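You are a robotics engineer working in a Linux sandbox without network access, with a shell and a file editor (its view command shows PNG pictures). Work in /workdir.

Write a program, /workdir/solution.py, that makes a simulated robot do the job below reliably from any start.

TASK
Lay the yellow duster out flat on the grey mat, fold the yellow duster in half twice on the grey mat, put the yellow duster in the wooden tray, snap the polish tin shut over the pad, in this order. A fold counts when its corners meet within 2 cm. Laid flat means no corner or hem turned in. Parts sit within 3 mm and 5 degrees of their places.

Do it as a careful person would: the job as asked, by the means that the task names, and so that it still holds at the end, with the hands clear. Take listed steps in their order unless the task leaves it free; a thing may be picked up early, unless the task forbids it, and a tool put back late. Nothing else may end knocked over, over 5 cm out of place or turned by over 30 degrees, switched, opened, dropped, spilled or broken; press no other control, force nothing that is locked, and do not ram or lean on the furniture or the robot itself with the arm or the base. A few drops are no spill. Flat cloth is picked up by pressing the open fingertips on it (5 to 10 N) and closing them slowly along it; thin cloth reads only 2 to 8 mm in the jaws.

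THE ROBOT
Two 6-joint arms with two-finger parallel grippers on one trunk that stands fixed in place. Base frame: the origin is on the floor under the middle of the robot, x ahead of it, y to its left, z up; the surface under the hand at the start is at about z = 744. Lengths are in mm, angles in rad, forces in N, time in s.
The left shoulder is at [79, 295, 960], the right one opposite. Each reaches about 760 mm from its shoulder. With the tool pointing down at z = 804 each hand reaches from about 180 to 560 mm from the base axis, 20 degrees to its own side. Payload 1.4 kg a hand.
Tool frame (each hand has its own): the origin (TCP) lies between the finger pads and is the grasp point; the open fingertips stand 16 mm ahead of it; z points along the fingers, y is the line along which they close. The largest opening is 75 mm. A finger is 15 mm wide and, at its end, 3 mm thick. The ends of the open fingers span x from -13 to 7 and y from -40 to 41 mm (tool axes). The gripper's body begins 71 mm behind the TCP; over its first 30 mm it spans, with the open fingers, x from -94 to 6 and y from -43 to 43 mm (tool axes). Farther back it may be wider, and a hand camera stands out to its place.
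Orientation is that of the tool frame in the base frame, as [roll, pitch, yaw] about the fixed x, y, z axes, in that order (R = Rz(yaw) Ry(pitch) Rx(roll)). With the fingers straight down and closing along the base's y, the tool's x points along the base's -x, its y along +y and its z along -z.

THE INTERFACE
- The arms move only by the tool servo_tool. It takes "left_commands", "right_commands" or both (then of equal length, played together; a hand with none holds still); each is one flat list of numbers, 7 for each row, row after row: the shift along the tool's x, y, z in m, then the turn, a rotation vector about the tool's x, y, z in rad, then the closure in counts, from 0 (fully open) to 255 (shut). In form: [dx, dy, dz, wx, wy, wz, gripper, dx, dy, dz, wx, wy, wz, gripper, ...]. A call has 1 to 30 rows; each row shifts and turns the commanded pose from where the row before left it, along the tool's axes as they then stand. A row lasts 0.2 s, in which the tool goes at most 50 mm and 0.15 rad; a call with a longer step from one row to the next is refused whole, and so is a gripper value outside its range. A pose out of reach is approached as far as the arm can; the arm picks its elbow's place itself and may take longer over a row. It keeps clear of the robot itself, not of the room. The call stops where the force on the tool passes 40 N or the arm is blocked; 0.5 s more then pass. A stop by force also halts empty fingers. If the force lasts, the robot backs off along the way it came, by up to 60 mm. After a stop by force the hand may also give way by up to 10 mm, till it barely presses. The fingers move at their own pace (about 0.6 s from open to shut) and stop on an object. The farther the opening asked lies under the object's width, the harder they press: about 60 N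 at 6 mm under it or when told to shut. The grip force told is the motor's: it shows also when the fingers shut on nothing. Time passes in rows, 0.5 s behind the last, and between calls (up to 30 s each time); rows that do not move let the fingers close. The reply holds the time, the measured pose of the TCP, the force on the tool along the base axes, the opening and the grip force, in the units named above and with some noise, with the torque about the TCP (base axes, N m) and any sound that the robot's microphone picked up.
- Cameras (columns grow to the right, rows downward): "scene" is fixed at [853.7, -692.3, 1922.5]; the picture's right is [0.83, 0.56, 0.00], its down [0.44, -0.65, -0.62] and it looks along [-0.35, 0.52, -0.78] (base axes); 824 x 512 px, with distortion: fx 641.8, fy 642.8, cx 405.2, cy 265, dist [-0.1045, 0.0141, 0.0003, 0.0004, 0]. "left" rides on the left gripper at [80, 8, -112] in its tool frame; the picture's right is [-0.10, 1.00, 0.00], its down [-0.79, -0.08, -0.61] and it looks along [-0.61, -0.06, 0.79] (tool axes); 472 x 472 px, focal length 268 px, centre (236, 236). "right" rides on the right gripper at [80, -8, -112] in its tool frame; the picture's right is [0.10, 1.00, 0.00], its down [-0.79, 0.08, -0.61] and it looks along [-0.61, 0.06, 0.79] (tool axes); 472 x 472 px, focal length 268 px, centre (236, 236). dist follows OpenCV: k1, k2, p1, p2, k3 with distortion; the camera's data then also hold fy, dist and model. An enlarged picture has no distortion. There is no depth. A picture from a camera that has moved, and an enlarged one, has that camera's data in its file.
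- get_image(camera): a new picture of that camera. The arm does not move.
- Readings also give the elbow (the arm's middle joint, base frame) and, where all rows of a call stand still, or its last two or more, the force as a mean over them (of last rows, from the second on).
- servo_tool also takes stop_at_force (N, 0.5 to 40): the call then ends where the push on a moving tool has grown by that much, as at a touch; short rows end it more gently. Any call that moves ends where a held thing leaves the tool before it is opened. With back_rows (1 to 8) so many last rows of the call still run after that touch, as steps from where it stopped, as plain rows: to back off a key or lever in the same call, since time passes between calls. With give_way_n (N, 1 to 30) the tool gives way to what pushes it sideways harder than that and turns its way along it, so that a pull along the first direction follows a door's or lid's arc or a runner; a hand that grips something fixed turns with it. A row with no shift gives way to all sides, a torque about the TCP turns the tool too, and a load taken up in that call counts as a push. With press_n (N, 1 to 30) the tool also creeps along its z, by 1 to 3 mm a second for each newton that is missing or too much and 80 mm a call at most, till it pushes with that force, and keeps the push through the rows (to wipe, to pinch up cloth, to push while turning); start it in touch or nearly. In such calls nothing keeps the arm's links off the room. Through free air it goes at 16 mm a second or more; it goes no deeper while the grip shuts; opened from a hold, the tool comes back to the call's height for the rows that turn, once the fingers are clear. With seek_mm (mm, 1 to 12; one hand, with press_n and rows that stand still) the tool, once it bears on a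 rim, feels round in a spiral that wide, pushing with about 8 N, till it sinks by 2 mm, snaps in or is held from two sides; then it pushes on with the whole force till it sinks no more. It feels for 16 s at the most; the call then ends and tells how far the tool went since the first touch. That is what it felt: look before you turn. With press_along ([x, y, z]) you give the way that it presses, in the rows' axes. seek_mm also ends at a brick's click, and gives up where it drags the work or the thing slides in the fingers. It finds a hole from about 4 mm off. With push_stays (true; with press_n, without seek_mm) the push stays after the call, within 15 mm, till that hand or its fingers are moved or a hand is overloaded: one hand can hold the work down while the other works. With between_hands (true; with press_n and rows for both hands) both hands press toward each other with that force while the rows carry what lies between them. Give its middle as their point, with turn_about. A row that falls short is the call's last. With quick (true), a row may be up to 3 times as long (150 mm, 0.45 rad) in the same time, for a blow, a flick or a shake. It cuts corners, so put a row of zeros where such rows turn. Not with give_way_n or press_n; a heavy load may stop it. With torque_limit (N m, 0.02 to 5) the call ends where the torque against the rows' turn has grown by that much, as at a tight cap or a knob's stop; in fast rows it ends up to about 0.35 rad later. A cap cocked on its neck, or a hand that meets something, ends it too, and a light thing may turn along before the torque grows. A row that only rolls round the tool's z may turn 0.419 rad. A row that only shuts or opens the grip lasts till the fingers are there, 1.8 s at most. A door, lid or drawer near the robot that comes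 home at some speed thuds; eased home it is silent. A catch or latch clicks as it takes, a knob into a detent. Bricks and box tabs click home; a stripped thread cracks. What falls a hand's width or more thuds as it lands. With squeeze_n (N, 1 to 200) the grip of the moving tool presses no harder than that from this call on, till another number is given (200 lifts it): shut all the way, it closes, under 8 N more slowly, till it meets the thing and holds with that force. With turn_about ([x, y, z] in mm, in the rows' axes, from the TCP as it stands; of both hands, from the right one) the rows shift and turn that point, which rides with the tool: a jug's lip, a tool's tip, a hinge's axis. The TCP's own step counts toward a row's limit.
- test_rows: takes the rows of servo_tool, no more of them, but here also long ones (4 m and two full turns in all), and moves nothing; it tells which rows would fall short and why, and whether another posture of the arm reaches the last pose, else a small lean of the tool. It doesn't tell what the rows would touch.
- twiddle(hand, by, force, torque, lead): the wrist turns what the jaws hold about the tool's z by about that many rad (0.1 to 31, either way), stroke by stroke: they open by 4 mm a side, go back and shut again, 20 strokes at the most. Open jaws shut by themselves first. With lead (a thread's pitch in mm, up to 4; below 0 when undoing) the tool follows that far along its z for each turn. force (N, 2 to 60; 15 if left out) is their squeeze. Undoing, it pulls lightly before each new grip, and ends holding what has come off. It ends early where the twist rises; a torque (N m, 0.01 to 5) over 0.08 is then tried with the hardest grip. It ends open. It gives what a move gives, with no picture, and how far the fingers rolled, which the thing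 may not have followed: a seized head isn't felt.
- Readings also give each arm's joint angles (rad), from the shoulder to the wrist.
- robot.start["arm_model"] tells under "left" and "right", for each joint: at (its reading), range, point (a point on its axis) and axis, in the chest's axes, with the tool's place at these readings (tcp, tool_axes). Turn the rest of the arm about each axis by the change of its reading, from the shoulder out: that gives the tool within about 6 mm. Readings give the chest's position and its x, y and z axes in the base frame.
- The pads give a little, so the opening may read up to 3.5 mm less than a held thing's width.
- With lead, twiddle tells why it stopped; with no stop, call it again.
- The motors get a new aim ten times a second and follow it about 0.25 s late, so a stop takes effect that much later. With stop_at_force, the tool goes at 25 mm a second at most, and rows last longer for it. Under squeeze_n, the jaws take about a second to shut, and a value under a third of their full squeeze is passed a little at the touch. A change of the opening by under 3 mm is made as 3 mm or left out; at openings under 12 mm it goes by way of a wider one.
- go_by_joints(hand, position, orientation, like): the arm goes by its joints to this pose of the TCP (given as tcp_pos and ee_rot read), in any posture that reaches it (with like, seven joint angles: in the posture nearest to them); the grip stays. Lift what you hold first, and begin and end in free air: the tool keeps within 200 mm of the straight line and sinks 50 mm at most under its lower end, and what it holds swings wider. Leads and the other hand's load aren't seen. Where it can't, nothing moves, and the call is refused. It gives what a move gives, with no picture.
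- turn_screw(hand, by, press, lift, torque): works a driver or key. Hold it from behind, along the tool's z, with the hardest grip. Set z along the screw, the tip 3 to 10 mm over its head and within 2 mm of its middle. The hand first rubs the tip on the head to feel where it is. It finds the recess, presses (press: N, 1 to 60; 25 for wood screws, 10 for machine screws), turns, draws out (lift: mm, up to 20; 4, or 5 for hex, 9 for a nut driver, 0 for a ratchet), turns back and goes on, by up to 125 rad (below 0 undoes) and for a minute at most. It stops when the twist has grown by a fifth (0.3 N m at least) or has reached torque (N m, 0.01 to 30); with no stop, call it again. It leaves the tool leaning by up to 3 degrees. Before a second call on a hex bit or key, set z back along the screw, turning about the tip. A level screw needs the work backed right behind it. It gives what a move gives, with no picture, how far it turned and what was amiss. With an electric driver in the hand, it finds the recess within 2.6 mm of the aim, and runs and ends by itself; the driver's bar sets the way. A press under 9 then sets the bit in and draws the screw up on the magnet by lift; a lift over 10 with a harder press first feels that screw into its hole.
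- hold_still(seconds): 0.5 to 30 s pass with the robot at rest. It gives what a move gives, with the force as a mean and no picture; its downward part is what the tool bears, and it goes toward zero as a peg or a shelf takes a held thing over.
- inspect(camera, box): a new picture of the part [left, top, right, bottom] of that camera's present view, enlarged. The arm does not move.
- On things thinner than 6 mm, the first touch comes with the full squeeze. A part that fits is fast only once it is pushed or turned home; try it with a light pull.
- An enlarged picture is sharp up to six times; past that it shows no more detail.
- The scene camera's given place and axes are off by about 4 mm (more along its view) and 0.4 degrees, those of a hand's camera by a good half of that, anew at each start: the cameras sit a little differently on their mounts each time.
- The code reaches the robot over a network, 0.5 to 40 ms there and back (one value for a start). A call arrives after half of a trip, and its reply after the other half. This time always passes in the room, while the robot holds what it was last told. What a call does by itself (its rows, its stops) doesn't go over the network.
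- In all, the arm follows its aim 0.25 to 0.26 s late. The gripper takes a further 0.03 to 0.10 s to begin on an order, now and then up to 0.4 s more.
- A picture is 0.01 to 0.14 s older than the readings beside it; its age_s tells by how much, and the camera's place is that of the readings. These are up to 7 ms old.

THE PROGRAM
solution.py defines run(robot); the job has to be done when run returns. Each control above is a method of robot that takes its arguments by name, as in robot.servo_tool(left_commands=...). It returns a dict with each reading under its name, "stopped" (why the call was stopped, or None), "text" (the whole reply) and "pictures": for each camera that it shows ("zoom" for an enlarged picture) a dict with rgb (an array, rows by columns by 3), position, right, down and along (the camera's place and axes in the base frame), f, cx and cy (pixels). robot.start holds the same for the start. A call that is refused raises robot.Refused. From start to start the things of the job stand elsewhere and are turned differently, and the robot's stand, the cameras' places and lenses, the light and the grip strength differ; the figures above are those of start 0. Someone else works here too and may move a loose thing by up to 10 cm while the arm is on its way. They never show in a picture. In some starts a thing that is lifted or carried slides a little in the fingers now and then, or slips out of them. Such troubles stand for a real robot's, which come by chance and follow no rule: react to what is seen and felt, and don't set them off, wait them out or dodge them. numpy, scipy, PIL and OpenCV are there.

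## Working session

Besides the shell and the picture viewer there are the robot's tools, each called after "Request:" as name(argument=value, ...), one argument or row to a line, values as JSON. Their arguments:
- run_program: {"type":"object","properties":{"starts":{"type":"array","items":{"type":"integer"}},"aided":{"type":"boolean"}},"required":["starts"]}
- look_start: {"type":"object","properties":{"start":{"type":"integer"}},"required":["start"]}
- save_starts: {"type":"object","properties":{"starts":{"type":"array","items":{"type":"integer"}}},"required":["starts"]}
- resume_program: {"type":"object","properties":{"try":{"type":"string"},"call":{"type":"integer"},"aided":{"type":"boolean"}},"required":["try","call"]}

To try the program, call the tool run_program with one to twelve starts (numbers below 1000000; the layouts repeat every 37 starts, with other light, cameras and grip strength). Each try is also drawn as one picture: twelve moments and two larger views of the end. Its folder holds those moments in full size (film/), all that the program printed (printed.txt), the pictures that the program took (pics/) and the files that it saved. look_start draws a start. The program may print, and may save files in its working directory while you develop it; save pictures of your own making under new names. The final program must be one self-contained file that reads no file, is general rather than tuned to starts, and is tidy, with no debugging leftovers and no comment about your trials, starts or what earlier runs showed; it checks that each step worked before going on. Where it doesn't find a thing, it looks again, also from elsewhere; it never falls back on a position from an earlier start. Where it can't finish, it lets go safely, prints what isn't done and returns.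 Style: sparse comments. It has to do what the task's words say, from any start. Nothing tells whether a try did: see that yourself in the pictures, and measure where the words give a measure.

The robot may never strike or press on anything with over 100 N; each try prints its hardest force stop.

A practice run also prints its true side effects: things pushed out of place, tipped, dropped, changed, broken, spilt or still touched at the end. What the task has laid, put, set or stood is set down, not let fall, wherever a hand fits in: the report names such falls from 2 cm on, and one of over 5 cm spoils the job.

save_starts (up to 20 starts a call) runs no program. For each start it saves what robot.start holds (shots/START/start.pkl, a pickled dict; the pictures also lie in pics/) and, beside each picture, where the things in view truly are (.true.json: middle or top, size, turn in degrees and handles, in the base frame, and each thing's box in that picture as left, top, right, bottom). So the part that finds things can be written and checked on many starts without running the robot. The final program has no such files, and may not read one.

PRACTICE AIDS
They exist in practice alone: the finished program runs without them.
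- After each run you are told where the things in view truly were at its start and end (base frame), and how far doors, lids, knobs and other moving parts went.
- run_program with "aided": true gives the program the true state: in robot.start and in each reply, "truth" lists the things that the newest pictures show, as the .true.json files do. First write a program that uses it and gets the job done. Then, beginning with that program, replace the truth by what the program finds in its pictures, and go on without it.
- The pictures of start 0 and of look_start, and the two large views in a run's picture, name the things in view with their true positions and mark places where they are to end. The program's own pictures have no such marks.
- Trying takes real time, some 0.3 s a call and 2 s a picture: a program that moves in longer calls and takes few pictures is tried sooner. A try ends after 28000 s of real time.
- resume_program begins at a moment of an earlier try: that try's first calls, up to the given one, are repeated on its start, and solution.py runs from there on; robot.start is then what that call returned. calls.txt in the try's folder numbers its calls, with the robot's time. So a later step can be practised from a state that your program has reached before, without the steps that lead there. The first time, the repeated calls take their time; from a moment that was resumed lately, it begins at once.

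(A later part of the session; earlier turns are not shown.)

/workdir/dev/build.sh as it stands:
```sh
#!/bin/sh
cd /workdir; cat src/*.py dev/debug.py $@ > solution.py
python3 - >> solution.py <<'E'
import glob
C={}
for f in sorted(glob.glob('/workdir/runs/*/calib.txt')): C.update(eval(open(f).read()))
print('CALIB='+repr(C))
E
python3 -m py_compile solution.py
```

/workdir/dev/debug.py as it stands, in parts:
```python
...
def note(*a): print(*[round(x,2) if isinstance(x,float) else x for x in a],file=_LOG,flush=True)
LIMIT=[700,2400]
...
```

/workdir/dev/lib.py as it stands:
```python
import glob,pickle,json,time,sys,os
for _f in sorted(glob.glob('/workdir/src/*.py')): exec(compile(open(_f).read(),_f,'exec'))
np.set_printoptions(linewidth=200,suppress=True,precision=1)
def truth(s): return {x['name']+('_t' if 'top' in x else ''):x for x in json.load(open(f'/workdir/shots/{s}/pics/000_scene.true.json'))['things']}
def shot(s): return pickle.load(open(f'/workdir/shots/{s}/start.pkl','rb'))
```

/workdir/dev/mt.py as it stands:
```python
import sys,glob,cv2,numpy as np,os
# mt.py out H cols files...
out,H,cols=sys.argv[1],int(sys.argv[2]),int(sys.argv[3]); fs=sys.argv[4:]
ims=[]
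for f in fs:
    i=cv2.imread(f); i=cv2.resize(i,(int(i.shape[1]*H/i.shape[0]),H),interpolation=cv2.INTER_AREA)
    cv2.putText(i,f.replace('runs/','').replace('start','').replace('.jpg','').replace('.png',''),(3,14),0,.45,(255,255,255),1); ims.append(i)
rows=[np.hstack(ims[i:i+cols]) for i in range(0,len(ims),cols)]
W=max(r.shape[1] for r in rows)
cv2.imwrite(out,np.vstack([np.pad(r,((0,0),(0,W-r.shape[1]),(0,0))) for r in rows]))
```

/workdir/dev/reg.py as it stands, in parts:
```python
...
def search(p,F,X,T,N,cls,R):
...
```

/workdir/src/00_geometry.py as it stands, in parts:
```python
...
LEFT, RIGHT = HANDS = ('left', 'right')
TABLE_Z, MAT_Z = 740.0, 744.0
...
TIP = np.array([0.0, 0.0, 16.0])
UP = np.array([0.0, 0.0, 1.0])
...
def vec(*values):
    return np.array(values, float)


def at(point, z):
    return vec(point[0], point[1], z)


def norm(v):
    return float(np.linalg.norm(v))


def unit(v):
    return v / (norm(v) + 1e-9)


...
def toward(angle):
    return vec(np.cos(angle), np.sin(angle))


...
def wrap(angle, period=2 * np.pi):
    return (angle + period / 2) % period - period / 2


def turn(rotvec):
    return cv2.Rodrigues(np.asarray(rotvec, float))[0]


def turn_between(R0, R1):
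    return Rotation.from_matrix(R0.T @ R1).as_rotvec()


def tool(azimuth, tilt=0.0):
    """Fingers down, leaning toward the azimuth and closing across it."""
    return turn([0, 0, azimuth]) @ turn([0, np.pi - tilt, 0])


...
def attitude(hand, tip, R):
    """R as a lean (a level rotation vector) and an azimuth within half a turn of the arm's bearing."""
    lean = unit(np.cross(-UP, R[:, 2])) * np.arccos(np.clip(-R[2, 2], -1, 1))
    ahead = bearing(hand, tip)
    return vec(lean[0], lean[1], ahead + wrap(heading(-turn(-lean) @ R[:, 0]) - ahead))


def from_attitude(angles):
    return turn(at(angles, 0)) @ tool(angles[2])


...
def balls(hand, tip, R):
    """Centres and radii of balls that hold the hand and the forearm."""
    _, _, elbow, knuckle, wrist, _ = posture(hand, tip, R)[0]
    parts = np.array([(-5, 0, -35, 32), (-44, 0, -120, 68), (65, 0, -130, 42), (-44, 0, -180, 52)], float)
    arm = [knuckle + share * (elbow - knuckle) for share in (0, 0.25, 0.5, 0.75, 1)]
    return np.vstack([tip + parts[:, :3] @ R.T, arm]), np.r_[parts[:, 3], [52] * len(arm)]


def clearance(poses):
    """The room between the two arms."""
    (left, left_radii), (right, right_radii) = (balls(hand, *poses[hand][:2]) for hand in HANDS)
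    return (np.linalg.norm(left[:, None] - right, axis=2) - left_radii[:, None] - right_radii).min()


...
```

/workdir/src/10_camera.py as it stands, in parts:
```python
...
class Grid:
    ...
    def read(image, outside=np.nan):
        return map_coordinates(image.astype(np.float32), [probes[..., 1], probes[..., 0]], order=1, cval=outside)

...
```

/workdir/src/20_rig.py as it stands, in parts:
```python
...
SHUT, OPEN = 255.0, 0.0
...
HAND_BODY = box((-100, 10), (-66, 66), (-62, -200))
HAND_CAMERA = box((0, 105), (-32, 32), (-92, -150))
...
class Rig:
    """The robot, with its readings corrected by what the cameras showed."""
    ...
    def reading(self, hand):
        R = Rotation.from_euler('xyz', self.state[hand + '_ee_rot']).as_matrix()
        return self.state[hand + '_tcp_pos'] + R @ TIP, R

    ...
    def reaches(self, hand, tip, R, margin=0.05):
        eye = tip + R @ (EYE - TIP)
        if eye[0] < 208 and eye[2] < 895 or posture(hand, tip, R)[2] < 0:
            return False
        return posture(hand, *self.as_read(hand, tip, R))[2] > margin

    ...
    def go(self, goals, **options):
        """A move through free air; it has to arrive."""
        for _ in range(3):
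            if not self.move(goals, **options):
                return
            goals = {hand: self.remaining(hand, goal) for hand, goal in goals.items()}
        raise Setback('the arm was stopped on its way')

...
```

View /workdir/view/a.jpg

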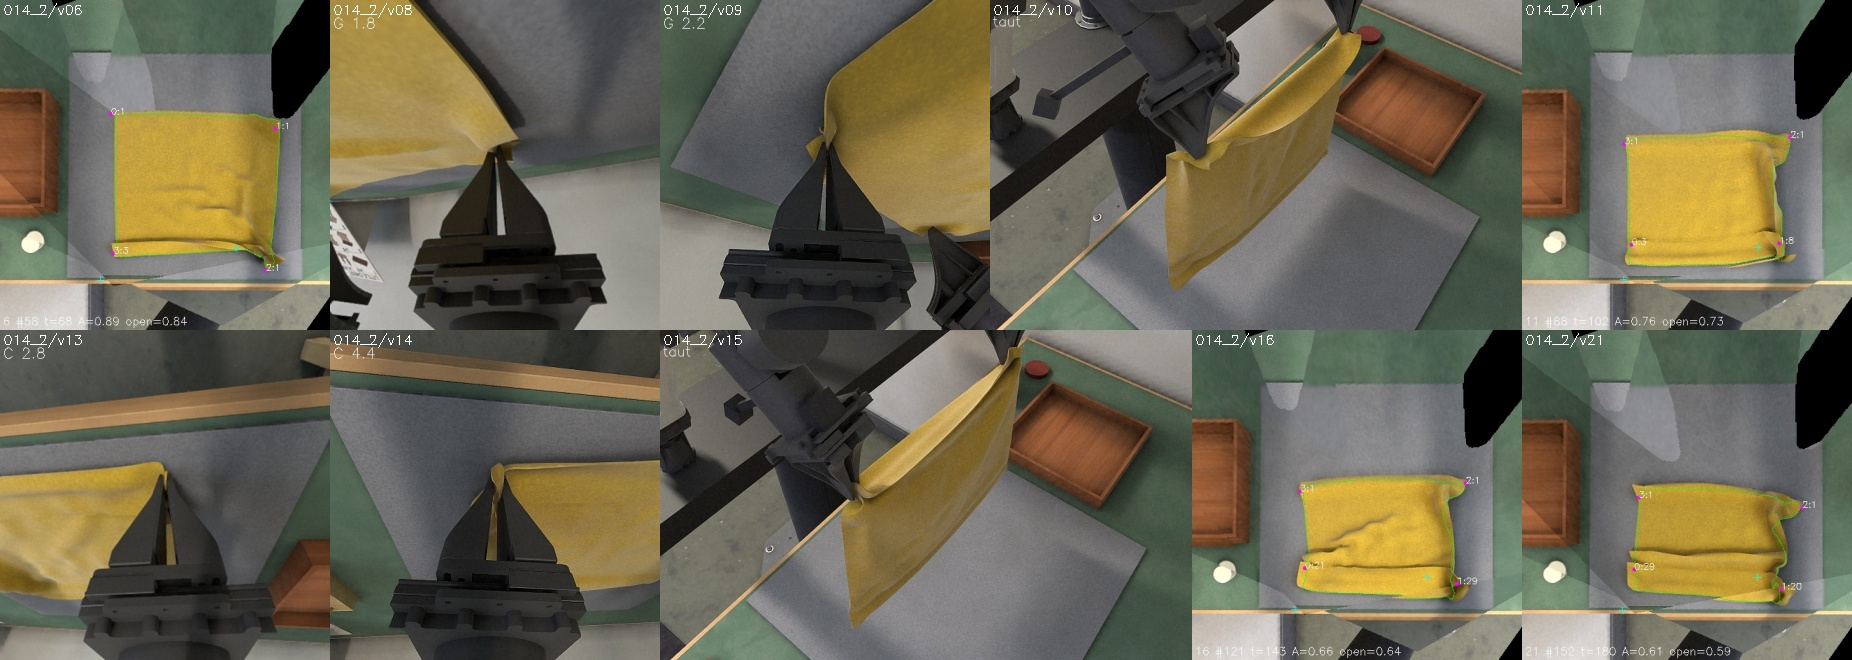

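```bash
cd /workdir; cat > dev/t8.py <<'E'
exec(open('dev/lib.py').read())
class R0(Rig):
    def __init__(s): s.errors={h:np.zeros(15) for h in HANDS}
rig=R0()
def options(hand,p,closing,play):
    tip=at(p,MAT_Z); out=[]
    for flip in (0,np.pi):
        for swing in np.linspace(-play,play,5):
            for tilt in np.arange(-.5,.66,.1):
                R=tool(closing+np.pi/2+flip+swing,tilt)
                if rig.reaches(hand,tip,R) and rig.reaches(hand,tip+60*UP,R,.02): out.append((abs(swing)+.3*abs(tilt),closing+np.pi/2+flip+swing,tilt,balls(hand,tip,R)))
    return out
def cl(a,b): return (np.linalg.norm(a[0][:,None]-b[0],axis=2)-a[1][:,None]-b[1]).min()
print({s:truth(s)['polish tin lid']['tilt'] for s in range(37) if 'polish tin lid' in truth(s) and truth(s)['polish tin lid']['tilt']})
for m in ((595,-225),(595,-75),(445,-225),(495,-125)):
    N=m[0]-240
    for rot in (-60,-45,-30,-15,0,15,30,45,60,90):
        a=np.radians(rot); u=toward(a)   # direction of 2nd crease
        hx=175*abs(np.sin(a))+83*abs(np.cos(a)); hy=175*abs(np.cos(a))+83*abs(np.sin(a))
        c=vec(max(N+10+hx,300+70*abs(np.cos(a))),m[1]+240-hy); res=[]
        for sg in (1,-1):
            L=options(LEFT,c+sg*72*u,a+np.pi/2,.5); Rr=options(RIGHT,c-sg*72*u,a+np.pi/2,.5)
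            best=max(((min(cl(l[3],r[3]),40)-10*(l[0]+r[0]),cl(l[3],r[3]),l[1:3],r[1:3]) for l in L for r in Rr),default=None)
            res.append('-' if best is None else f"{best[1]:4.0f} L{np.degrees(wrap(np.array(best[2]))).round()} R{np.degrees(wrap(np.array(best[3]))).round()}")
        print(m,rot,c.round(),*res,sep=' | ')
E
python3 dev/t8.py
```

```text
{}
(595, -225) | -60 | [ 558. -144.] | - |   -3 L[-74.  34.] R[-31.  34.]
(595, -225) | -45 | [ 547. -167.] | - |    1 L[-74.  34.] R[-16.  34.]
(595, -225) | -30 | [ 524. -178.] | - |    1 L[-59.  34.] R[-1. 34.]
(595, -225) | -15 | [ 490. -176.] | - |   -1 L[-1. 34.] R[-44.  11.]
(595, -225) | 0 | [ 448. -160.] | - |   13 L[ 0. 34.] R[-29.   0.]
(595, -225) | 15 | [ 490. -176.] | - | -
(595, -225) | 30 | [ 524. -178.] | - | -
(595, -225) | 45 | [ 547. -167.] | - | -
(595, -225) | 60 | [ 558. -144.] | - | -
(595, -225) | 90 | [540. -68.] |   42 L[ 90. -17.] R[-90. -29.] | -
(595, -75) | -60 | [558.   6.] | - | -
(595, -75) | -45 | [547. -17.] | - |    1 L[-74.  34.] R[-16.  34.]
(595, -75) | -30 | [524. -28.] | - |    1 L[-59.  34.] R[-1. 34.]
(595, -75) | -15 | [490. -26.] |    7 L[-44.  34.] R[165. -29.] |   10 L[-166.  -29.] R[14. 29.]
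(595, -75) | 0 | [448. -10.] |   12 L[29. 29.] R[166. -29.] |   12 L[-166.  -29.] R[-29.  29.]
(595, -75) | 15 | [490. -26.] |    1 L[-14.  34.] R[44. 34.] |   12 L[-165.  -29.] R[44. 29.]
(595, -75) | 30 | [524. -28.] |    1 L[ 1. 34.] R[59. 34.] |   -6 L[-164.  -29.] R[59. 34.]
(595, -75) | 45 | [547. -17.] | - | -
(595, -75) | 60 | [558.   6.] | - | -
(595, -75) | 90 | [540.  82.] |   42 L[ 90. -17.] R[-90. -29.] | -
(445, -225) | -60 | [ 408. -144.] | - |   46 L[-60.  23.] R[-60. -29.]
(445, -225) | -45 | [ 397. -167.] | - |   46 L[-45.  23.] R[-45. -29.]
(445, -225) | -30 | [ 374. -178.] | - |   44 L[-44.  29.] R[-30. -23.]
(445, -225) | -15 | [ 368. -176.] |    7 L[-44.  34.] R[165. -29.] |   41 L[179. -29.] R[-15. -17.]
(445, -225) | 0 | [ 370. -160.] |   11 L[-29.  29.] R[166. -29.] |   42 L[-180.  -29.] R[-14. -17.]
(445, -225) | 15 | [ 368. -176.] |  -16 L[-14.  34.] R[44. 23.] |   45 L[-179.  -29.] R[ 44. -17.]
(445, -225) | 30 | [ 374. -178.] |    1 L[ 1. 34.] R[59. 34.] |  -21 L[ 59. -29.] R[ 59. -11.]
(445, -225) | 45 | [ 397. -167.] |   46 L[ 74. -17.] R[45. 34.] |  -35 L[-106.   34.] R[74.  0.]
(445, -225) | 60 | [ 408. -144.] |   46 L[ 74. -29.] R[60. 23.] |  -35 L[-91.  34.] R[89.  0.]
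(445, -225) | 90 | [390. -68.] |   46 L[-90.  23.] R[-90. -29.] |  -38 L[-61.  34.] R[119.  29.]
(495, -125) | -60 | [458. -44.] |  -24 L[-74.  34.] R[149. -29.] |   46 L[-60.  23.] R[-60. -29.]
(495, -125) | -45 | [447. -67.] |    7 L[-74.  34.] R[164. -29.] |   45 L[-45.  29.] R[-59. -23.]
(495, -125) | -30 | [424. -78.] |   12 L[-59.  29.] R[164. -29.] |   44 L[-30.  34.] R[-44. -17.]
(495, -125) | -15 | [390. -76.] |   12 L[-44.  29.] R[165. -29.] |   45 L[179. -29.] R[-44. -17.]
(495, -125) | 0 | [370. -60.] |   12 L[29. 29.] R[166. -29.] |   45 L[-180.  -29.] R[-29. -17.]
(495, -125) | 15 | [390. -76.] |   10 L[-14.  29.] R[166. -29.] |   15 L[-165.  -29.] R[-14.   0.]
(495, -125) | 30 | [424. -78.] |    1 L[ 1. 34.] R[59. 34.] |   12 L[-150.  -29.] R[ 1. 29.]
(495, -125) | 45 | [447. -67.] |   46 L[ 74. -17.] R[45. 34.] |   13 L[-164.  -29.] R[74. 29.]
(495, -125) | 60 | [458. -44.] |   46 L[-120.   23.] R[60. 34.] |  -37 L[-91.  34.] R[89. 29.]
(495, -125) | 90 | [440.  32.] |   42 L[ 90. -17.] R[-90. -29.] |  -42 L[-119.   34.] R[61. 34.]
```

```bash
cd /workdir; cat > dev/t9.py <<'E'
exec(open('dev/lib.py').read())
class R0(Rig):
    def __init__(s): s.errors={h:np.zeros(15) for h in HANDS}
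rig=R0()
def low(tip,R): return min((tip+(P-TIP)@R.T)[:,2].min() for P in (HAND_BODY,HAND_CAMERA))-MAT_Z
for near,far in (((378,-150),(522,-150)),((378,-60),(522,-60)),((378,-300),(522,-300))):
  z=MAT_Z+(190 if near[1]==-300 else 0)
  for azl in (0,-.3,-.6):
    for tl in (.3,.5):
      row=[]
      for roll in (0,.3,.5,.7):
        RL=turn([-roll,0,0])@tool(azl,tl); tl_=at(near,z)
        best=max(((clearance({LEFT:(tl_,RL),RIGHT:(at(far,z),tool(a,t))}),a,t) for a in (-.5,-.25,0,.25) for t in (-.2,-.1,0,.1,.2,.3) if rig.reaches(RIGHT,at(far,z),tool(a,t))),default=(0,0,0))
        row.append(f"{'ok' if rig.reaches(LEFT,tl_,RL) else '--'} low{low(tl_,RL):4.0f} cl{best[0]:4.0f} R({best[1]},{best[2]})")
      print(near,azl,tl,*row,sep=' | ')
print(turn([-.5,0,0])@tool(0,0)[:,2])
E
python3 dev/t9.py; grep -h -i -E 'other arm|would meet|fall short|fell short' runs/*/log.txt | cut -c1-330 | sort | uniq | head -8
```

```text
(378, -150) | 0 | 0.3 | -- low  72 cl -24 R(-0.5,0) | ok low  49 cl -26 R(0.25,0.1) | ok low  31 cl  -8 R(0.25,0.1) | ok low  12 cl  12 R(0.25,0.1)
(378, -150) | 0 | 0.5 | ok low  44 cl   0 R(-0.5,0) | ok low  33 cl  -4 R(-0.5,0) | ok low  24 cl   9 R(0.25,0.1) | ok low   6 cl  26 R(0.25,0.1)
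(378, -150) | -0.3 | 0.3 | -- low  72 cl -23 R(-0.5,0) | ok low  47 cl -27 R(0.25,0.1) | ok low  28 cl  -9 R(0.25,0.1) | ok low   8 cl  10 R(0.25,0.1)
(378, -150) | -0.3 | 0.5 | ok low  44 cl  -2 R(-0.5,0) | ok low  21 cl  -3 R(0.25,0.1) | ok low   4 cl  12 R(0.25,0.1) | ok low -13 cl  29 R(0.25,0.1)
(378, -150) | -0.6 | 0.3 | ok low  72 cl -21 R(-0.5,0) | ok low  39 cl -27 R(0.25,0.1) | ok low  15 cl -10 R(0.25,0.1) | ok low -10 cl   9 R(0.25,0.1)
(378, -150) | -0.6 | 0.5 | ok low  44 cl  -5 R(-0.5,0) | ok low  11 cl  -2 R(0.25,0.1) | ok low -13 cl  14 R(0.25,0.1) | ok low -35 cl  32 R(0.25,0.1)
(378, -60) | 0 | 0.3 | ok low  72 cl -36 R(-0.5,0.2) | ok low  49 cl -31 R(0.25,0.2) | ok low  31 cl -12 R(0.25,0.2) | ok low  12 cl   7 R(0.25,0.2)
(378, -60) | 0 | 0.5 | ok low  44 cl -15 R(-0.5,0.2) | ok low  33 cl -13 R(0.25,0.2) | ok low  24 cl   3 R(0.25,0.2) | ok low   6 cl  20 R(0.25,0.2)
(378, -60) | -0.3 | 0.3 | ok low  72 cl -35 R(-0.5,0.2) | ok low  47 cl -32 R(0.25,0.2) | ok low  28 cl -14 R(0.25,0.2) | ok low   8 cl   6 R(0.25,0.2)
(378, -60) | -0.3 | 0.5 | ok low  44 cl -18 R(-0.5,0.2) | ok low  21 cl -11 R(0.25,0.2) | ok low   4 cl   6 R(0.25,0.2) | ok low -13 cl  23 R(0.25,0.2)
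(378, -60) | -0.6 | 0.3 | ok low  72 cl -33 R(-0.5,0.2) | ok low  39 cl -33 R(0.25,0.2) | ok low  15 cl -15 R(0.25,0.2) | ok low -10 cl   5 R(0.25,0.2)
(378, -60) | -0.6 | 0.5 | ok low  44 cl -22 R(-0.5,0.2) | ok low  11 cl  -9 R(0.25,0.2) | ok low -13 cl   8 R(0.25,0.2) | ok low -35 cl  26 R(0.25,0.2)
(378, -300) | 0 | 0.3 | -- low 262 cl -64 R(-0.5,0.2) | -- low 239 cl -31 R(0.25,0.2) | -- low 221 cl -12 R(0.25,0.2) | -- low 202 cl   7 R(0.25,0.2)
(378, -300) | 0 | 0.5 | -- low 234 cl -70 R(-0.5,0.2) | -- low 223 cl -18 R(0.25,0.3) | -- low 214 cl   3 R(0.25,0.2) | -- low 196 cl  20 R(0.25,0.2)
(378, -300) | -0.3 | 0.3 | -- low 262 cl -60 R(-0.5,0.2) | -- low 237 cl -32 R(0.25,0.2) | -- low 218 cl -14 R(0.25,0.2) | -- low 198 cl   6 R(0.25,0.2)
(378, -300) | -0.3 | 0.5 | -- low 234 cl -56 R(-0.5,0.2) | -- low 211 cl -15 R(0.25,0.3) | -- low 194 cl   6 R(0.25,0.2) | ok low 177 cl  23 R(0.25,0.2)
(378, -300) | -0.6 | 0.3 | -- low 262 cl -57 R(-0.5,0.2) | -- low 229 cl -33 R(0.25,0.2) | -- low 205 cl -15 R(0.25,0.2) | -- low 180 cl   5 R(0.25,0.2)
(378, -300) | -0.6 | 0.5 | -- low 234 cl -42 R(0.25,0.3) | -- low 201 cl  -9 R(0.25,0.2) | -- low 177 cl   8 R(0.25,0.2) | ok low 155 cl  26 R(0.25,0.2)
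[ 0.  -0.5 -0.9]
  #100 servo_tool t=129.3 w=429 5 {'press_n': 8} r[645, -64, 839] F[-1, -2, 0] g40.0 right hand out of reach, approached as far as the arm can: row 1 (row 1: the arm would meet the robot's body; short by 0.0 mm and 0.0 rad) stops so far: 1
  #103 servo_tool t=133.3 w=432 3  l[420, -4, 848] F[0, 0, -1] g50.0 r[645, -64, 839] F[-1, 0, 0] g50.0 left hand out of reach, approached as far as the arm can: row 1 (row 1: the arm would meet the other arm; short by 26.0 mm and 0.0 rad) right hand out of reach, approached as far as the arm can: row 1 (row 1: the arm would mee
  #108 servo_tool t=140.7 w=442 18  l[422, -3, 919] F[-2, 2, 0] g75.2 r[631, -78, 921] F[-1, 0, 0] g75.2 left hand out of reach, approached as far as the arm can: row 14 (row 14: the arm would meet the other arm; short by 12.0 mm and 0.087 rad) right hand out of reach, approached as far as the arm can: row 14 (row 14: the arm wo
  #112 servo_tool t=142.6 w=446 5  l[421, -5, 895] F[0, -1, 1] g66.0 r[632, -78, 920] F[-3, -1, -1] g66.0 right hand out of reach, approached as far as the arm can: row 1 (row 1: the arm would meet the other arm; short by 23.0 mm and 0.017 rad) stops so far: 1
  #113 servo_tool t=143.7 w=447 6  l[424, -6, 833] F[0, 0, 0] g30.0 r[640, -73, 864] F[0, 0, 0] g30.0 right hand out of reach, approached as far as the arm can: row 3 (row 3: the arm would meet the other arm; short by 16.0 mm and 0.0 rad) stops so far: 1
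  #118 servo_tool t=129.7 w=522 15  l[314, -233, 901] F[-2, 3, 0] g75.0 r[561, -250, 915] F[-3, 1, 0] g74.8 right hand out of reach, approached as far as the arm can: row 11 (row 11: the arm would meet the other arm; short by 8.0 mm and 0.035 rad)
  #118 servo_tool t=153.4 w=455 2  l[423, -6, 798] F[-1, 0, -1] g20.0 left hand out of reach, approached as far as the arm can: row 1 (row 1: the arm would meet the other arm; short by 8.0 mm and 0.0 rad) stops so far: 1
  #119 servo_tool t=154.1 w=456 1  l[424, -7, 800] F[0, 0, 0] g40.0 left hand out of reach, approached as far as the arm can: row 1 (row 1: the arm would meet the other arm; short by 12.0 mm and 0.052 rad) stops so far: 1
```

```bash
cd /workdir; cat > dev/x8.py <<'E'
import re
def main(robot):
    rig=Rig(robot); LIMIT[0]=2000
    rig.go({LEFT:(vec(378,50,900),tool(0,.3),SHUT),RIGHT:(vec(520,-330,900),tool(0,0),SHUT)})
    def rows(hand,poses):
        out=[]; tip0,R0=rig.reading(hand)
        for tip1,R1 in poses:
            out+=[*((tip1-R1@TIP-tip0+R0@TIP)@R0/1000),*turn_between(R0,R1),255]; tip0,R0=tip1,R1
        return [round(float(v),6) for v in out]
    def test(tag,pl,RL,pr,RR,away):
        seps=np.arange(230,59,-10); u=unit(pr-pl); mid=(pl+pr)/2
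        def via(h,p,R):
            a0=attitude(h,*rig.reading(h)); a1=attitude(h,p,R); return [(rig.reading(h)[0]+(p-rig.reading(h)[0])*s,from_attitude(a0+(a1-a0)*s)) for s in (1/3,2/3,1)]
        if away: L=[(pr-u*s,RL) for s in seps]; Rr=[(pr,RR)]*len(seps)
        else: L=[(mid-u*s/2,RL) for s in seps]; Rr=[(mid+u*s/2,RR) for s in seps]
        L=via(LEFT,L[0][0]+[0,100,0],RL)+L; Rr=via(RIGHT,*Rr[0])+Rr
        try: r=robot.r.test_rows(left_commands=rows(LEFT,L),right_commands=rows(RIGHT,Rr)); t=r['text']
        except robot.Refused as e: note(tag,'REFUSED',e); return
        bad=[int(n) for n in re.findall(r'row (\d+)[^;\n]*other arm',t)]
        k=min(bad)-4 if bad else len(seps)
        note(tag,'ok to',seps[k-1] if k>0 else None,'model',round(clearance({LEFT:L[k+2],RIGHT:Rr[k+2]})) if k>0 else None,'REACH' if re.search('reach|limit',t.replace('other arm','')) and not bad else '', t[:260].replace('\n',' ') if _S['img']<3 else ''); _S['img']+=1
    d=np.radians
    for al,tl in ((0,20),(0,34),(-30,30),(-165,-30)):
        for roll in (0,20,35):
            for ar,tr in ((-30,0),(0,0),(30,0),(0,-10)):
                test(f'NF L{al},{tl},roll{roll} R{ar},{tr}',vec(378,-150,750),turn([-d(roll),0,0])@tool(d(al),d(tl)),vec(522,-150,750),tool(d(ar),d(tr)),True)
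    for (al,tl),(ar,tr) in (((-90,20),(90,20)),((-90,30),(90,30)),((90,-15),(-90,-15)),((90,-25),(-90,-25)),((-90,30),(-90,-20)),((-70,30),(-90,-20)),((-70,30),(70,30)),((-70,25),(-70,-10)),((0,20),(0,10))):
        test(f'LR L{al},{tl} R{ar},{tr}',vec(500,0,750),tool(d(al),d(tl)),vec(500,-145,750),tool(d(ar),d(tr)),False)
    for (al,tl),(ar,tr) in (((-90,30),(-90,-20)),((-90,30),(90,30)),((-45,30),(-45,0)),((-45,30),(45,20)),((-45,30),(45,0))):
        test(f'NFx L{al},{tl} R{ar},{tr}',vec(378,-100,750),tool(d(al),d(tl)),vec(522,-100,750),tool(d(ar),d(tr)),True)
E
dev/build.sh dev/x8.py
```

```text
(no output)
```

Request:
run_program(
  starts=[2],
  aided=true,
)

```text
start 2: the program ran to its end; ended at 4 s after 63 calls; force stops 0; side effects: none; picture: runs/016_start2/film.png
truly, at the start (base frame, mm): yellow duster middle [457.0, -2.0, 767.0], its own corners [[429.0, 36.0, 748.0], [360.0, -41.0, 756.0], [452.0, -18.0, 803.0], [579.0, 76.0, 747.0]], 26% lying open; grey mat top [545.0, -125.0, 744.0], turned -90.0 degrees; wooden tray top [560.0, 270.0, 746.0], turned -90.0 degrees; polish tin middle [365.0, 301.0, 763.0], turned 13.0 degrees; round pad middle [383.0, 193.0, 748.0], turned -48.0 degrees; polish tin lid middle [382.0, 429.0, 746.0], turned 132.0 degrees; wooden tray middle [560.0, 270.0, 755.0], turned -90.0 degrees
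truly, at the end (base frame, mm): yellow duster middle [457.0, -2.0, 767.0], its own corners [[429.0, 36.0, 748.0], [360.0, -41.0, 756.0], [452.0, -18.0, 803.0], [579.0, 76.0, 747.0]], 26% lying open; grey mat top [545.0, -125.0, 744.0], turned -90.0 degrees; wooden tray top [560.0, 270.0, 746.0], turned -90.0 degrees; polish tin middle [365.0, 301.0, 763.0], turned 13.0 degrees; round pad middle [383.0, 193.0, 748.0], turned -48.0 degrees; polish tin lid middle [382.0, 429.0, 746.0], turned 132.0 degrees; left chest side middle [545.0, -505.0, 813.0], turned -90.0 degrees; chest backboard middle [626.0, -565.0, 789.0], turned -90.0 degrees; board holder middle [570.0, -565.0, 751.0], turned -90.0 degrees; chest cover board middle [395.0, -565.0, 757.0], turned -90.0 degrees; wooden tray middle [560.0, 270.0, 755.0], turned -90.0 degrees
```

```bash
cd /workdir; cat runs/016_start2/log.txt | cut -c1-400
```

```text
  #1 servo_tool t=2.6 w=1 9  l[372, 52, 916] F[-1, 2, 0] g0.0 r[518, -333, 917] F[-2, 0, -1] g0.0
NF L0,20,roll0 R-30,0 ok to 60 model -77 REACH left hand would fall short: row 3, 4, 5, 6, 7, 8, 9, 10, 11, 12, 13, 14, 15, 16, 17, 18, 19, 20, 21 (row 3: the arm would meet the robot's body; short by 22.0 mm and 0.0 rad; no clear posture reaches the last pose from here; it does with the tool turned by [-0
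NF L0,20,roll0 R0,0 ok to 60 model -104 REACH left hand would fall short: row 3, 4, 5, 6, 7, 8, 9, 10, 11, 12, 13, 14, 15, 16, 17, 18, 19, 20, 21 (row 3: the arm would meet the robot's body; short by 22.0 mm and 0.0 rad; no clear posture reaches the last pose from here; it does with the tool turned by [-0
NF L0,20,roll0 R30,0 ok to 60 model -77 REACH left hand would fall short: row 3, 4, 5, 6, 7, 8, 9, 10, 11, 12, 13, 14, 15, 16, 17, 18, 19, 20, 21 (row 3: the arm would meet the robot's body; short by 22.0 mm and 0.0 rad; no clear posture reaches the last pose from here; it does with the tool turned by [-0
NF L0,20,roll0 R0,-10 ok to 60 model -88 REACH 
NF L0,20,roll20 R-30,0 ok to 60 model -95 REACH 
NF L0,20,roll20 R0,0 ok to 60 model -65 REACH 
NF L0,20,roll20 R30,0 ok to 60 model -36 REACH 
NF L0,20,roll20 R0,-10 ok to 60 model -59 REACH 
NF L0,20,roll35 R-30,0 ok to 60 model -62 REACH 
NF L0,20,roll35 R0,0 ok to 60 model -32 REACH 
NF L0,20,roll35 R30,0 ok to 60 model -25 REACH 
NF L0,20,roll35 R0,-10 ok to 60 model -27 REACH 
NF L0,34,roll0 R-30,0 ok to 60 model -62 REACH 
NF L0,34,roll0 R0,0 ok to 60 model -84 REACH 
NF L0,34,roll0 R30,0 ok to 60 model -62 REACH 
NF L0,34,roll0 R0,-10 ok to 60 model -59 REACH 
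NF L0,34,roll20 R-30,0 ok to 60 model -72 REACH 
NF L0,34,roll20 R0,0 ok to 60 model -59 REACH 
NF L0,34,roll20 R30,0 ok to 60 model -26 REACH 
NF L0,34,roll20 R0,-10 ok to 60 model -41 REACH 
NF L0,34,roll35 R-30,0 ok to 60 model -51 REACH 
NF L0,34,roll35 R0,0 ok to 60 model -29 REACH 
NF L0,34,roll35 R30,0 ok to 60 model 3 REACH 
NF L0,34,roll35 R0,-10 ok to 60 model -16 REACH 
NF L-30,30,roll0 R-30,0 ok to 60 model -78 REACH 
NF L-30,30,roll0 R0,0 ok to 60 model -92 REACH 
NF L-30,30,roll0 R30,0 ok to 60 model -61 REACH 
NF L-30,30,roll0 R0,-10 ok to 60 model -69 REACH 
NF L-30,30,roll20 R-30,0 ok to 60 model -76 REACH 
NF L-30,30,roll20 R0,0 ok to 60 model -53 REACH 
NF L-30,30,roll20 R30,0 ok to 60 model -20 REACH 
NF L-30,30,roll20 R0,-10 ok to 60 model -40 REACH 
NF L-30,30,roll35 R-30,0 ok to 60 model -47 REACH 
NF L-30,30,roll35 R0,0 ok to 60 model -21 REACH 
NF L-30,30,roll35 R30,0 ok to 60 model -3 REACH 
NF L-30,30,roll35 R0,-10 ok to 60 model -11 REACH 
NF L-165,-30,roll0 R-30,0 ok to 60 model -44 REACH 
NF L-165,-30,roll0 R0,0 ok to 60 model -68 REACH 
NF L-165,-30,roll0 R30,0 ok to 60 model -48 REACH 
NF L-165,-30,roll0 R0,-10 ok to 60 model -56 REACH 
NF L-165,-30,roll20 R-30,0 ok to 60 model -63 REACH 
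NF L-165,-30,roll20 R0,0 ok to 60 model -36 REACH 
NF L-165,-30,roll20 R30,0 ok to 60 model -3 REACH 
NF L-165,-30,roll20 R0,-10 ok to 60 model -29 REACH 
NF L-165,-30,roll35 R-30,0 ok to 60 model -33 REACH 
NF L-165,-30,roll35 R0,0 ok to 60 model -5 REACH 
NF L-165,-30,roll35 R30,0 ok to 60 model 12 REACH 
NF L-165,-30,roll35 R0,-10 ok to 60 model 4 REACH 
LR L-90,20 R90,20 ok to 60 model -77 REACH 
LR L-90,30 R90,30 ok to 60 model -32 REACH 
LR L90,-15 R-90,-15 ok to 60 model -82 REACH 
LR L90,-25 R-90,-25 ok to 60 model -32 REACH 
LR L-90,30 R-90,-20 ok to 60 model -42 REACH 
LR L-70,30 R-90,-20 ok to 60 model -43 REACH 
LR L-70,30 R70,30 ok to 60 model -35 REACH 
LR L-70,25 R-70,-10 ok to 60 model -75 REACH 
LR L0,20 R0,10 ok to 130 model -4  
NFx L-90,30 R-90,-20 ok to 70 model -37  
NFx L-90,30 R90,30 ok to 100 model -27  
NFx L-45,30 R-45,0 ok to 60 model -67 REACH 
NFx L-45,30 R45,20 ok to 110 model -9  
NFx L-45,30 R45,0 ok to 230 model 29  
```

```bash
cd /workdir; python3 - <<'E'
s=open('dev/x8.py').read()
a=s.index("    def test(tag"); b=s.index("    d=np.radians")
s=s[:a]+'''    def test(tag,pl,RL,pr,RR,away):
        u=unit(pr-pl); mid=(pl+pr)/2
        def via(h,p,R):
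            a0=attitude(h,*rig.reading(h)); a1=attitude(h,p,R); return [(rig.reading(h)[0]+(p-rig.reading(h)[0])*s,from_attitude(a0+(a1-a0)*s)) for s in (1/3,2/3,1)]
        res=[]
        for sep in (185,165,145,125,105):
            l,r=(pr-u*sep,pr) if away else (mid-u*sep/2,mid+u*sep/2)
            L=via(LEFT,l+[0,100,80],RL)+[(l,RL)]*2; Rr=via(RIGHT,r+[0,-150,30],RR)+[(r+[0,-100,0],RR),(r,RR)]
            try: t=robot.r.test_rows(left_commands=rows(LEFT,L),right_commands=rows(RIGHT,Rr))['text']
            except robot.Refused as e: t='REFUSED'
            m=re.findall(r'(left|right) hand would fall short.*?[(]row (\\d+): ([^;]*);',t)
            res.append(f"{sep}:{clearance({LEFT:L[-1],RIGHT:Rr[-1]}):.0f}"+''.join(' '+h[0]+n+w.split()[-2][:5] for h,n,w in m)+('' if m else ' ok'))
        note(tag,' | '.join(res))
'''+s[b:]
s=s.replace("vec(378,-150,750)","vec(400,-150,750)").replace("vec(522,-150,750)","vec(515,-150,750)")
open('dev/x8.py','w').write(s)
E
dev/build.sh dev/x8.py
```

```text
(no output)
```

Request:
run_program(
  starts=[2],
  aided=true,
)

```text
start 2: the program ran to its end; ended at 9 s after 311 calls; force stops 0; side effects: none; picture: runs/017_start2/film.png
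truly, at the start (base frame, mm): yellow duster middle [457.0, -2.0, 767.0], its own corners [[429.0, 36.0, 748.0], [360.0, -41.0, 756.0], [452.0, -18.0, 803.0], [579.0, 76.0, 747.0]], 26% lying open; grey mat top [545.0, -125.0, 744.0], turned -90.0 degrees; wooden tray top [560.0, 270.0, 746.0], turned -90.0 degrees; polish tin middle [365.0, 301.0, 763.0], turned 13.0 degrees; round pad middle [383.0, 193.0, 748.0], turned -48.0 degrees; polish tin lid middle [382.0, 429.0, 746.0], turned 132.0 degrees; wooden tray middle [560.0, 270.0, 755.0], turned -90.0 degrees
truly, at the end (base frame, mm): yellow duster middle [457.0, -2.0, 767.0], its own corners [[429.0, 36.0, 748.0], [360.0, -41.0, 756.0], [452.0, -18.0, 803.0], [579.0, 76.0, 747.0]], 26% lying open; grey mat top [545.0, -125.0, 744.0], turned -90.0 degrees; wooden tray top [560.0, 270.0, 746.0], turned -90.0 degrees; polish tin middle [365.0, 301.0, 763.0], turned 13.0 degrees; round pad middle [383.0, 193.0, 748.0], turned -48.0 degrees; polish tin lid middle [382.0, 429.0, 746.0], turned 132.0 degrees; left chest side middle [545.0, -505.0, 813.0], turned -90.0 degrees; chest backboard middle [626.0, -565.0, 789.0], turned -90.0 degrees; board holder middle [570.0, -565.0, 751.0], turned -90.0 degrees; chest cover board middle [395.0, -565.0, 757.0], turned -90.0 degrees; wooden tray middle [560.0, 270.0, 755.0], turned -90.0 degrees
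```

```bash
cd /workdir; cat runs/017_start2/log.txt | cut -c1-200
```

```text
  #1 servo_tool t=2.6 w=1 9  l[372, 52, 916] F[-1, 2, 0] g0.0 r[518, -333, 917] F[-2, 0, -1] g0.0
NF L0,20,roll0 R-30,0 185:5 ok | 165:-1 ok | 145:-16 ok | 125:-34 ok | 105:-52 l4this
NF L0,20,roll0 R0,0 185:-13 r5other | 165:-15 r5other | 145:-30 r5other | 125:-50 r5other | 105:-70 l4this r5other
NF L0,20,roll0 R30,0 185:-25 r5other | 165:-26 r5other | 145:-38 r5other | 125:-46 r5other | 105:-52 l4this r5other
NF L0,20,roll0 R0,-10 185:-17 r3the | 165:-20 r3the | 145:-18 r3the | 125:-26 r3the | 105:-46 l4this r3the
NF L0,20,roll20 R-30,0 185:19 ok | 165:-1 ok | 145:-20 ok | 125:-40 ok | 105:-59 ok
NF L0,20,roll20 R0,0 185:18 ok | 165:-1 ok | 145:-19 ok | 125:-35 ok | 105:-50 ok
NF L0,20,roll20 R30,0 185:40 ok | 165:23 ok | 145:7 ok | 125:-7 ok | 105:-19 ok
NF L0,20,roll20 R0,-10 185:38 r3the | 165:22 r3the | 145:4 r3the | 125:-14 r3the | 105:-31 r3the
NF L0,20,roll35 R-30,0 185:27 ok | 165:9 ok | 145:-9 ok | 125:-26 ok | 105:-42 ok
NF L0,20,roll35 R0,0 185:33 ok | 165:16 ok | 145:1 ok | 125:-12 ok | 105:-23 ok
NF L0,20,roll35 R30,0 185:58 ok | 165:44 ok | 145:30 ok | 125:19 ok | 105:9 ok
NF L0,20,roll35 R0,-10 185:55 r3the | 165:38 r3the | 145:21 r3the | 125:6 r3the | 105:-7 r3the
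NF L0,34,roll0 R-30,0 185:30 ok | 165:24 ok | 145:14 ok | 125:-5 ok | 105:-24 ok
NF L0,34,roll0 R0,0 185:15 r5other | 165:7 ok | 145:1 ok | 125:-19 r5other | 105:-39 ok
NF L0,34,roll0 R30,0 185:3 r5other | 165:-5 r5other | 145:-10 r5other | 125:-12 r5other | 105:-24 r5other
NF L0,34,roll0 R0,-10 185:8 r3the | 165:-2 r3the | 145:-10 r3the | 125:-14 r3the | 105:-15 r3the
NF L0,34,roll20 R-30,0 185:50 ok | 165:30 ok | 145:10 ok | 125:-9 ok | 105:-29 ok
NF L0,34,roll20 R0,0 185:47 ok | 165:28 ok | 145:9 ok | 125:-9 ok | 105:-27 ok
NF L0,34,roll20 R30,0 185:67 ok | 165:49 ok | 145:32 ok | 125:15 ok | 105:-0 ok
NF L0,34,roll20 R0,-10 185:43 r3the | 165:40 r3the | 145:33 r3the | 125:14 r3the | 105:-4 r3the
NF L0,34,roll35 R-30,0 185:56 ok | 165:37 ok | 145:19 ok | 125:0 ok | 105:-17 ok
NF L0,34,roll35 R0,0 185:59 ok | 165:41 ok | 145:25 ok | 125:9 ok | 105:-6 ok
NF L0,34,roll35 R30,0 185:82 ok | 165:66 ok | 145:51 ok | 125:36 ok | 105:24 ok
NF L0,34,roll35 R0,-10 185:74 r3the | 165:64 r3the | 145:46 r3the | 125:30 r3the | 105:14 r3the
NF L-30,30,roll0 R-30,0 185:39 ok | 165:20 ok | 145:-0 ok | 125:-20 ok | 105:-39 ok
NF L-30,30,roll0 R0,0 185:29 r5other | 165:10 r5other | 145:-10 ok | 125:-30 ok | 105:-50 ok
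NF L-30,30,roll0 R30,0 185:28 r5other | 165:23 r5other | 145:6 r5other | 125:-12 ok | 105:-29 ok
NF L-30,30,roll0 R0,-10 185:13 r3the | 165:10 r3the | 145:7 r3the | 125:-6 r3the | 105:-26 r3the
NF L-30,30,roll20 R-30,0 185:40 ok | 165:20 ok | 145:1 ok | 125:-19 ok | 105:-38 ok
NF L-30,30,roll20 R0,0 185:40 ok | 165:21 ok | 145:3 ok | 125:-13 ok | 105:-29 ok
NF L-30,30,roll20 R30,0 185:62 ok | 165:45 ok | 145:29 ok | 125:14 ok | 105:0 ok
NF L-30,30,roll20 R0,-10 185:50 r3the | 165:44 r3the | 145:26 r3the | 125:8 r3the | 105:-9 r3the
NF L-30,30,roll35 R-30,0 185:49 ok | 165:31 ok | 145:13 ok | 125:-4 ok | 105:-20 ok
NF L-30,30,roll35 R0,0 185:54 ok | 165:38 ok | 145:22 ok | 125:8 ok | 105:-4 ok
NF L-30,30,roll35 R30,0 185:79 ok | 165:64 ok | 145:50 ok | 125:37 ok | 105:26 ok
NF L-30,30,roll35 R0,-10 185:77 r3the | 165:59 r3the | 145:43 r3the | 125:27 r3the | 105:13 r3the
NF L-165,-30,roll0 R-30,0 185:55 ok | 165:39 ok | 145:20 ok | 125:2 ok | 105:-15 ok
NF L-165,-30,roll0 R0,0 185:42 r5other | 165:25 r5other | 145:6 r5other | 125:-14 r5other | 105:-33 r5other
NF L-165,-30,roll0 R30,0 185:36 r5other | 165:21 r5other | 145:8 r5other | 125:-3 r5other | 105:-18 r5other
NF L-165,-30,roll0 R0,-10 185:15 r3the | 165:14 r3the | 145:-3 r3the | 125:-19 r3the | 105:-33 r3the
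NF L-165,-30,roll20 R-30,0 185:54 ok | 165:34 ok | 145:15 ok | 125:-5 ok | 105:-25 ok
NF L-165,-30,roll20 R0,0 185:53 ok | 165:35 ok | 145:17 ok | 125:-0 ok | 105:-16 ok
NF L-165,-30,roll20 R30,0 185:71 ok | 165:58 ok | 145:42 ok | 125:27 ok | 105:15 ok
NF L-165,-30,roll20 R0,-10 185:57 r3the | 165:56 r3the | 145:38 r3the | 125:20 r3the | 105:2 r3the
NF L-165,-30,roll35 R-30,0 185:62 ok | 165:43 ok | 145:25 ok | 125:8 ok | 105:-8 ok
NF L-165,-30,roll35 R0,0 185:68 ok | 165:52 ok | 145:37 ok | 125:23 ok | 105:11 ok
NF L-165,-30,roll35 R30,0 185:95 ok | 165:80 ok | 145:66 ok | 125:54 ok | 105:44 ok
NF L-165,-30,roll35 R0,-10 185:81 r3the | 165:72 r3the | 145:56 r3the | 125:40 r3the | 105:26 r3the
LR L-90,20 R90,20 185:48 ok | 165:28 ok | 145:8 ok | 125:-12 ok | 105:-32 ok
LR L-90,30 R90,30 185:93 ok | 165:73 ok | 145:53 ok | 125:33 ok | 105:13 ok
LR L90,-15 R-90,-15 185:43 ok | 165:23 ok | 145:3 ok | 125:-17 ok | 105:-37 ok
LR L90,-25 R-90,-25 185:93 ok | 165:73 ok | 145:53 ok | 125:33 ok | 105:13 ok
LR L-90,30 R-90,-20 185:81 ok | 165:61 ok | 145:41 ok | 125:22 ok | 105:2 ok
LR L-70,30 R-90,-20 185:80 ok | 165:60 ok | 145:40 ok | 125:20 ok | 105:1 ok
LR L-70,30 R70,30 185:90 ok | 165:70 ok | 145:50 ok | 125:30 ok | 105:10 ok
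LR L-70,25 R-70,-10 185:47 ok | 165:27 ok | 145:7 ok | 125:-12 ok | 105:-32 ok
LR L0,20 R0,10 185:50 ok | 165:30 ok | 145:11 ok | 125:-9 ok | 105:-29 r5other
NFx L-90,30 R-90,-20 185:76 ok | 165:56 ok | 145:36 ok | 125:16 ok | 105:-3 ok
NFx L-90,30 R90,30 185:54 ok | 165:35 ok | 145:15 ok | 125:-4 ok | 105:-22 ok
NFx L-45,30 R-45,0 185:48 ok | 165:28 ok | 145:9 ok | 125:-11 ok | 105:-29 ok
NFx L-45,30 R45,20 185:47 ok | 165:31 ok | 145:17 ok | 125:5 ok | 105:-14 r5other
NFx L-45,30 R45,0 185:22 r5other | 165:16 r5other | 145:9 r5other | 125:3 r5this | 105:-13 r5other
```

```bash
cd /workdir; python3 - <<'E'
import pickle,glob
for f in sorted(glob.glob('runs/015_start2/k*.pkl')): print(f[-7:-4],pickle.load(open(f,'rb'))['tag'],end=', ')
E
python3 dev/mt.py view/a.jpg 300 6 runs/015_start2/k{01,02,03,05,07,11,13,15,17,19,21,23}.jpg runs/015_start{3,11,16,18}/k01.jpg runs/015_start{16,18}/k07.jpg; grep -v '^  #' runs/015_start2/log.txt | cut -c1-250 | tail -18
```

```text
k01 over, k02 scene, k03 pad, k04 pad_zoom, k05 pad_held, k06 pad_held_zoom, k07 tin_pad, k08 tin_pad_zoom, k09 tin_over, k10 tin_over_zoom, k11 tin_filled, k12 tin_filled_zoom, k13 lid, k14 lid_zoom, k15 lid_held, k16 lid_held_zoom, k17 tin_lid, k18 tin_lid_zoom, k19 lid_over, k20 lid_over_zoom, k21 lid_on, k22 lid_on_zoom, k23 shut, k24 shut_zoom, {'name': 'polish tin lid', 'centre': [382.0, 431.0, 849.0], 'size': [58.0, 58.0, 13.0], 'yaw': 133.0, 'tilt': 0, 'foot_top_z': [842.0, 855.0]} [383.4 430.5 849.6]
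{'name': 'polish tin lid', 'centre': [364.0, 302.0, 798.0], 'size': [58.0, 58.0, 13.0], 'yaw': 110.0, 'tilt': 0, 'foot_top_z': [792.0, 805.0]} {'name': 'polish tin', 'centre': [365.0, 301.0, 763.0], 'size': [54.0, 54.0, 46.0], 'yaw': 13.0, 'tilt': 0,
seek [364.7 299.7 770.4] [1.4 0.2 4.5] 6]
right_elbow: [57.9, -299.9, 1222.9]
left joints allow a turn about the tool's z of: [2.094, -2.094]
the left tool went since the first touch: [-1.1, -0.5, -11.6]
chest position: [-0.1, 0.1, 960.0]
chest axes: [[1.0, 0.0, 0.0], [0.0, 1.0, 0.0], [0.0, 0.0, 1.0]]
heard: snap
stopped in row 8 (left hand): it sank and bears again, or is held from two sides; the commanded pose is now the measured one
{'name': 'polish tin lid', 'centre': [365.0, 301.0, 781.0], 'size': [58.0, 58.0, 13.0], 'yaw': 106.0, 'tilt': 0, 'foot_top_z': [775.0, 788.0]} {'name': 'polish tin', 'centre': [365.0, 301.0, 763.0], 'size': [54.0, 54.0, 46.0], 'yaw': 13.0, 'tilt': 0,
pushed [359.8 300.9 781.3] [ 3.3  0.2 29.8] rasp_force: 0.1
right_joint angles: [-0.106, -0.082, 0.0, 1.717, 1.257, 1.524, -0.094]
right_elbow: [57.9, -299.9, 1222.9]
left joints allow a turn about the tool's z of: [2.094, -2.094]
chest position: [-0.4, -0.2, 960.0]
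chest axes: [[1.0, 0.0, 0.0003], [0.0, 1.0, 0.0003], [-0.0003, -0.0003, 1.0]]
{'name': 'polish tin lid', 'centre': [365.0, 300.0, 781.0], 'size': [58.0, 58.0, 13.0], 'yaw': 106.0, 'tilt': 0, 'foot_top_z': [775.0, 788.0]} {'name': 'polish tin', 'centre': [365.0, 300.0, 763.0], 'size': [54.0, 54.0, 46.0], 'yaw': 13.0, 'tilt': 0,
```

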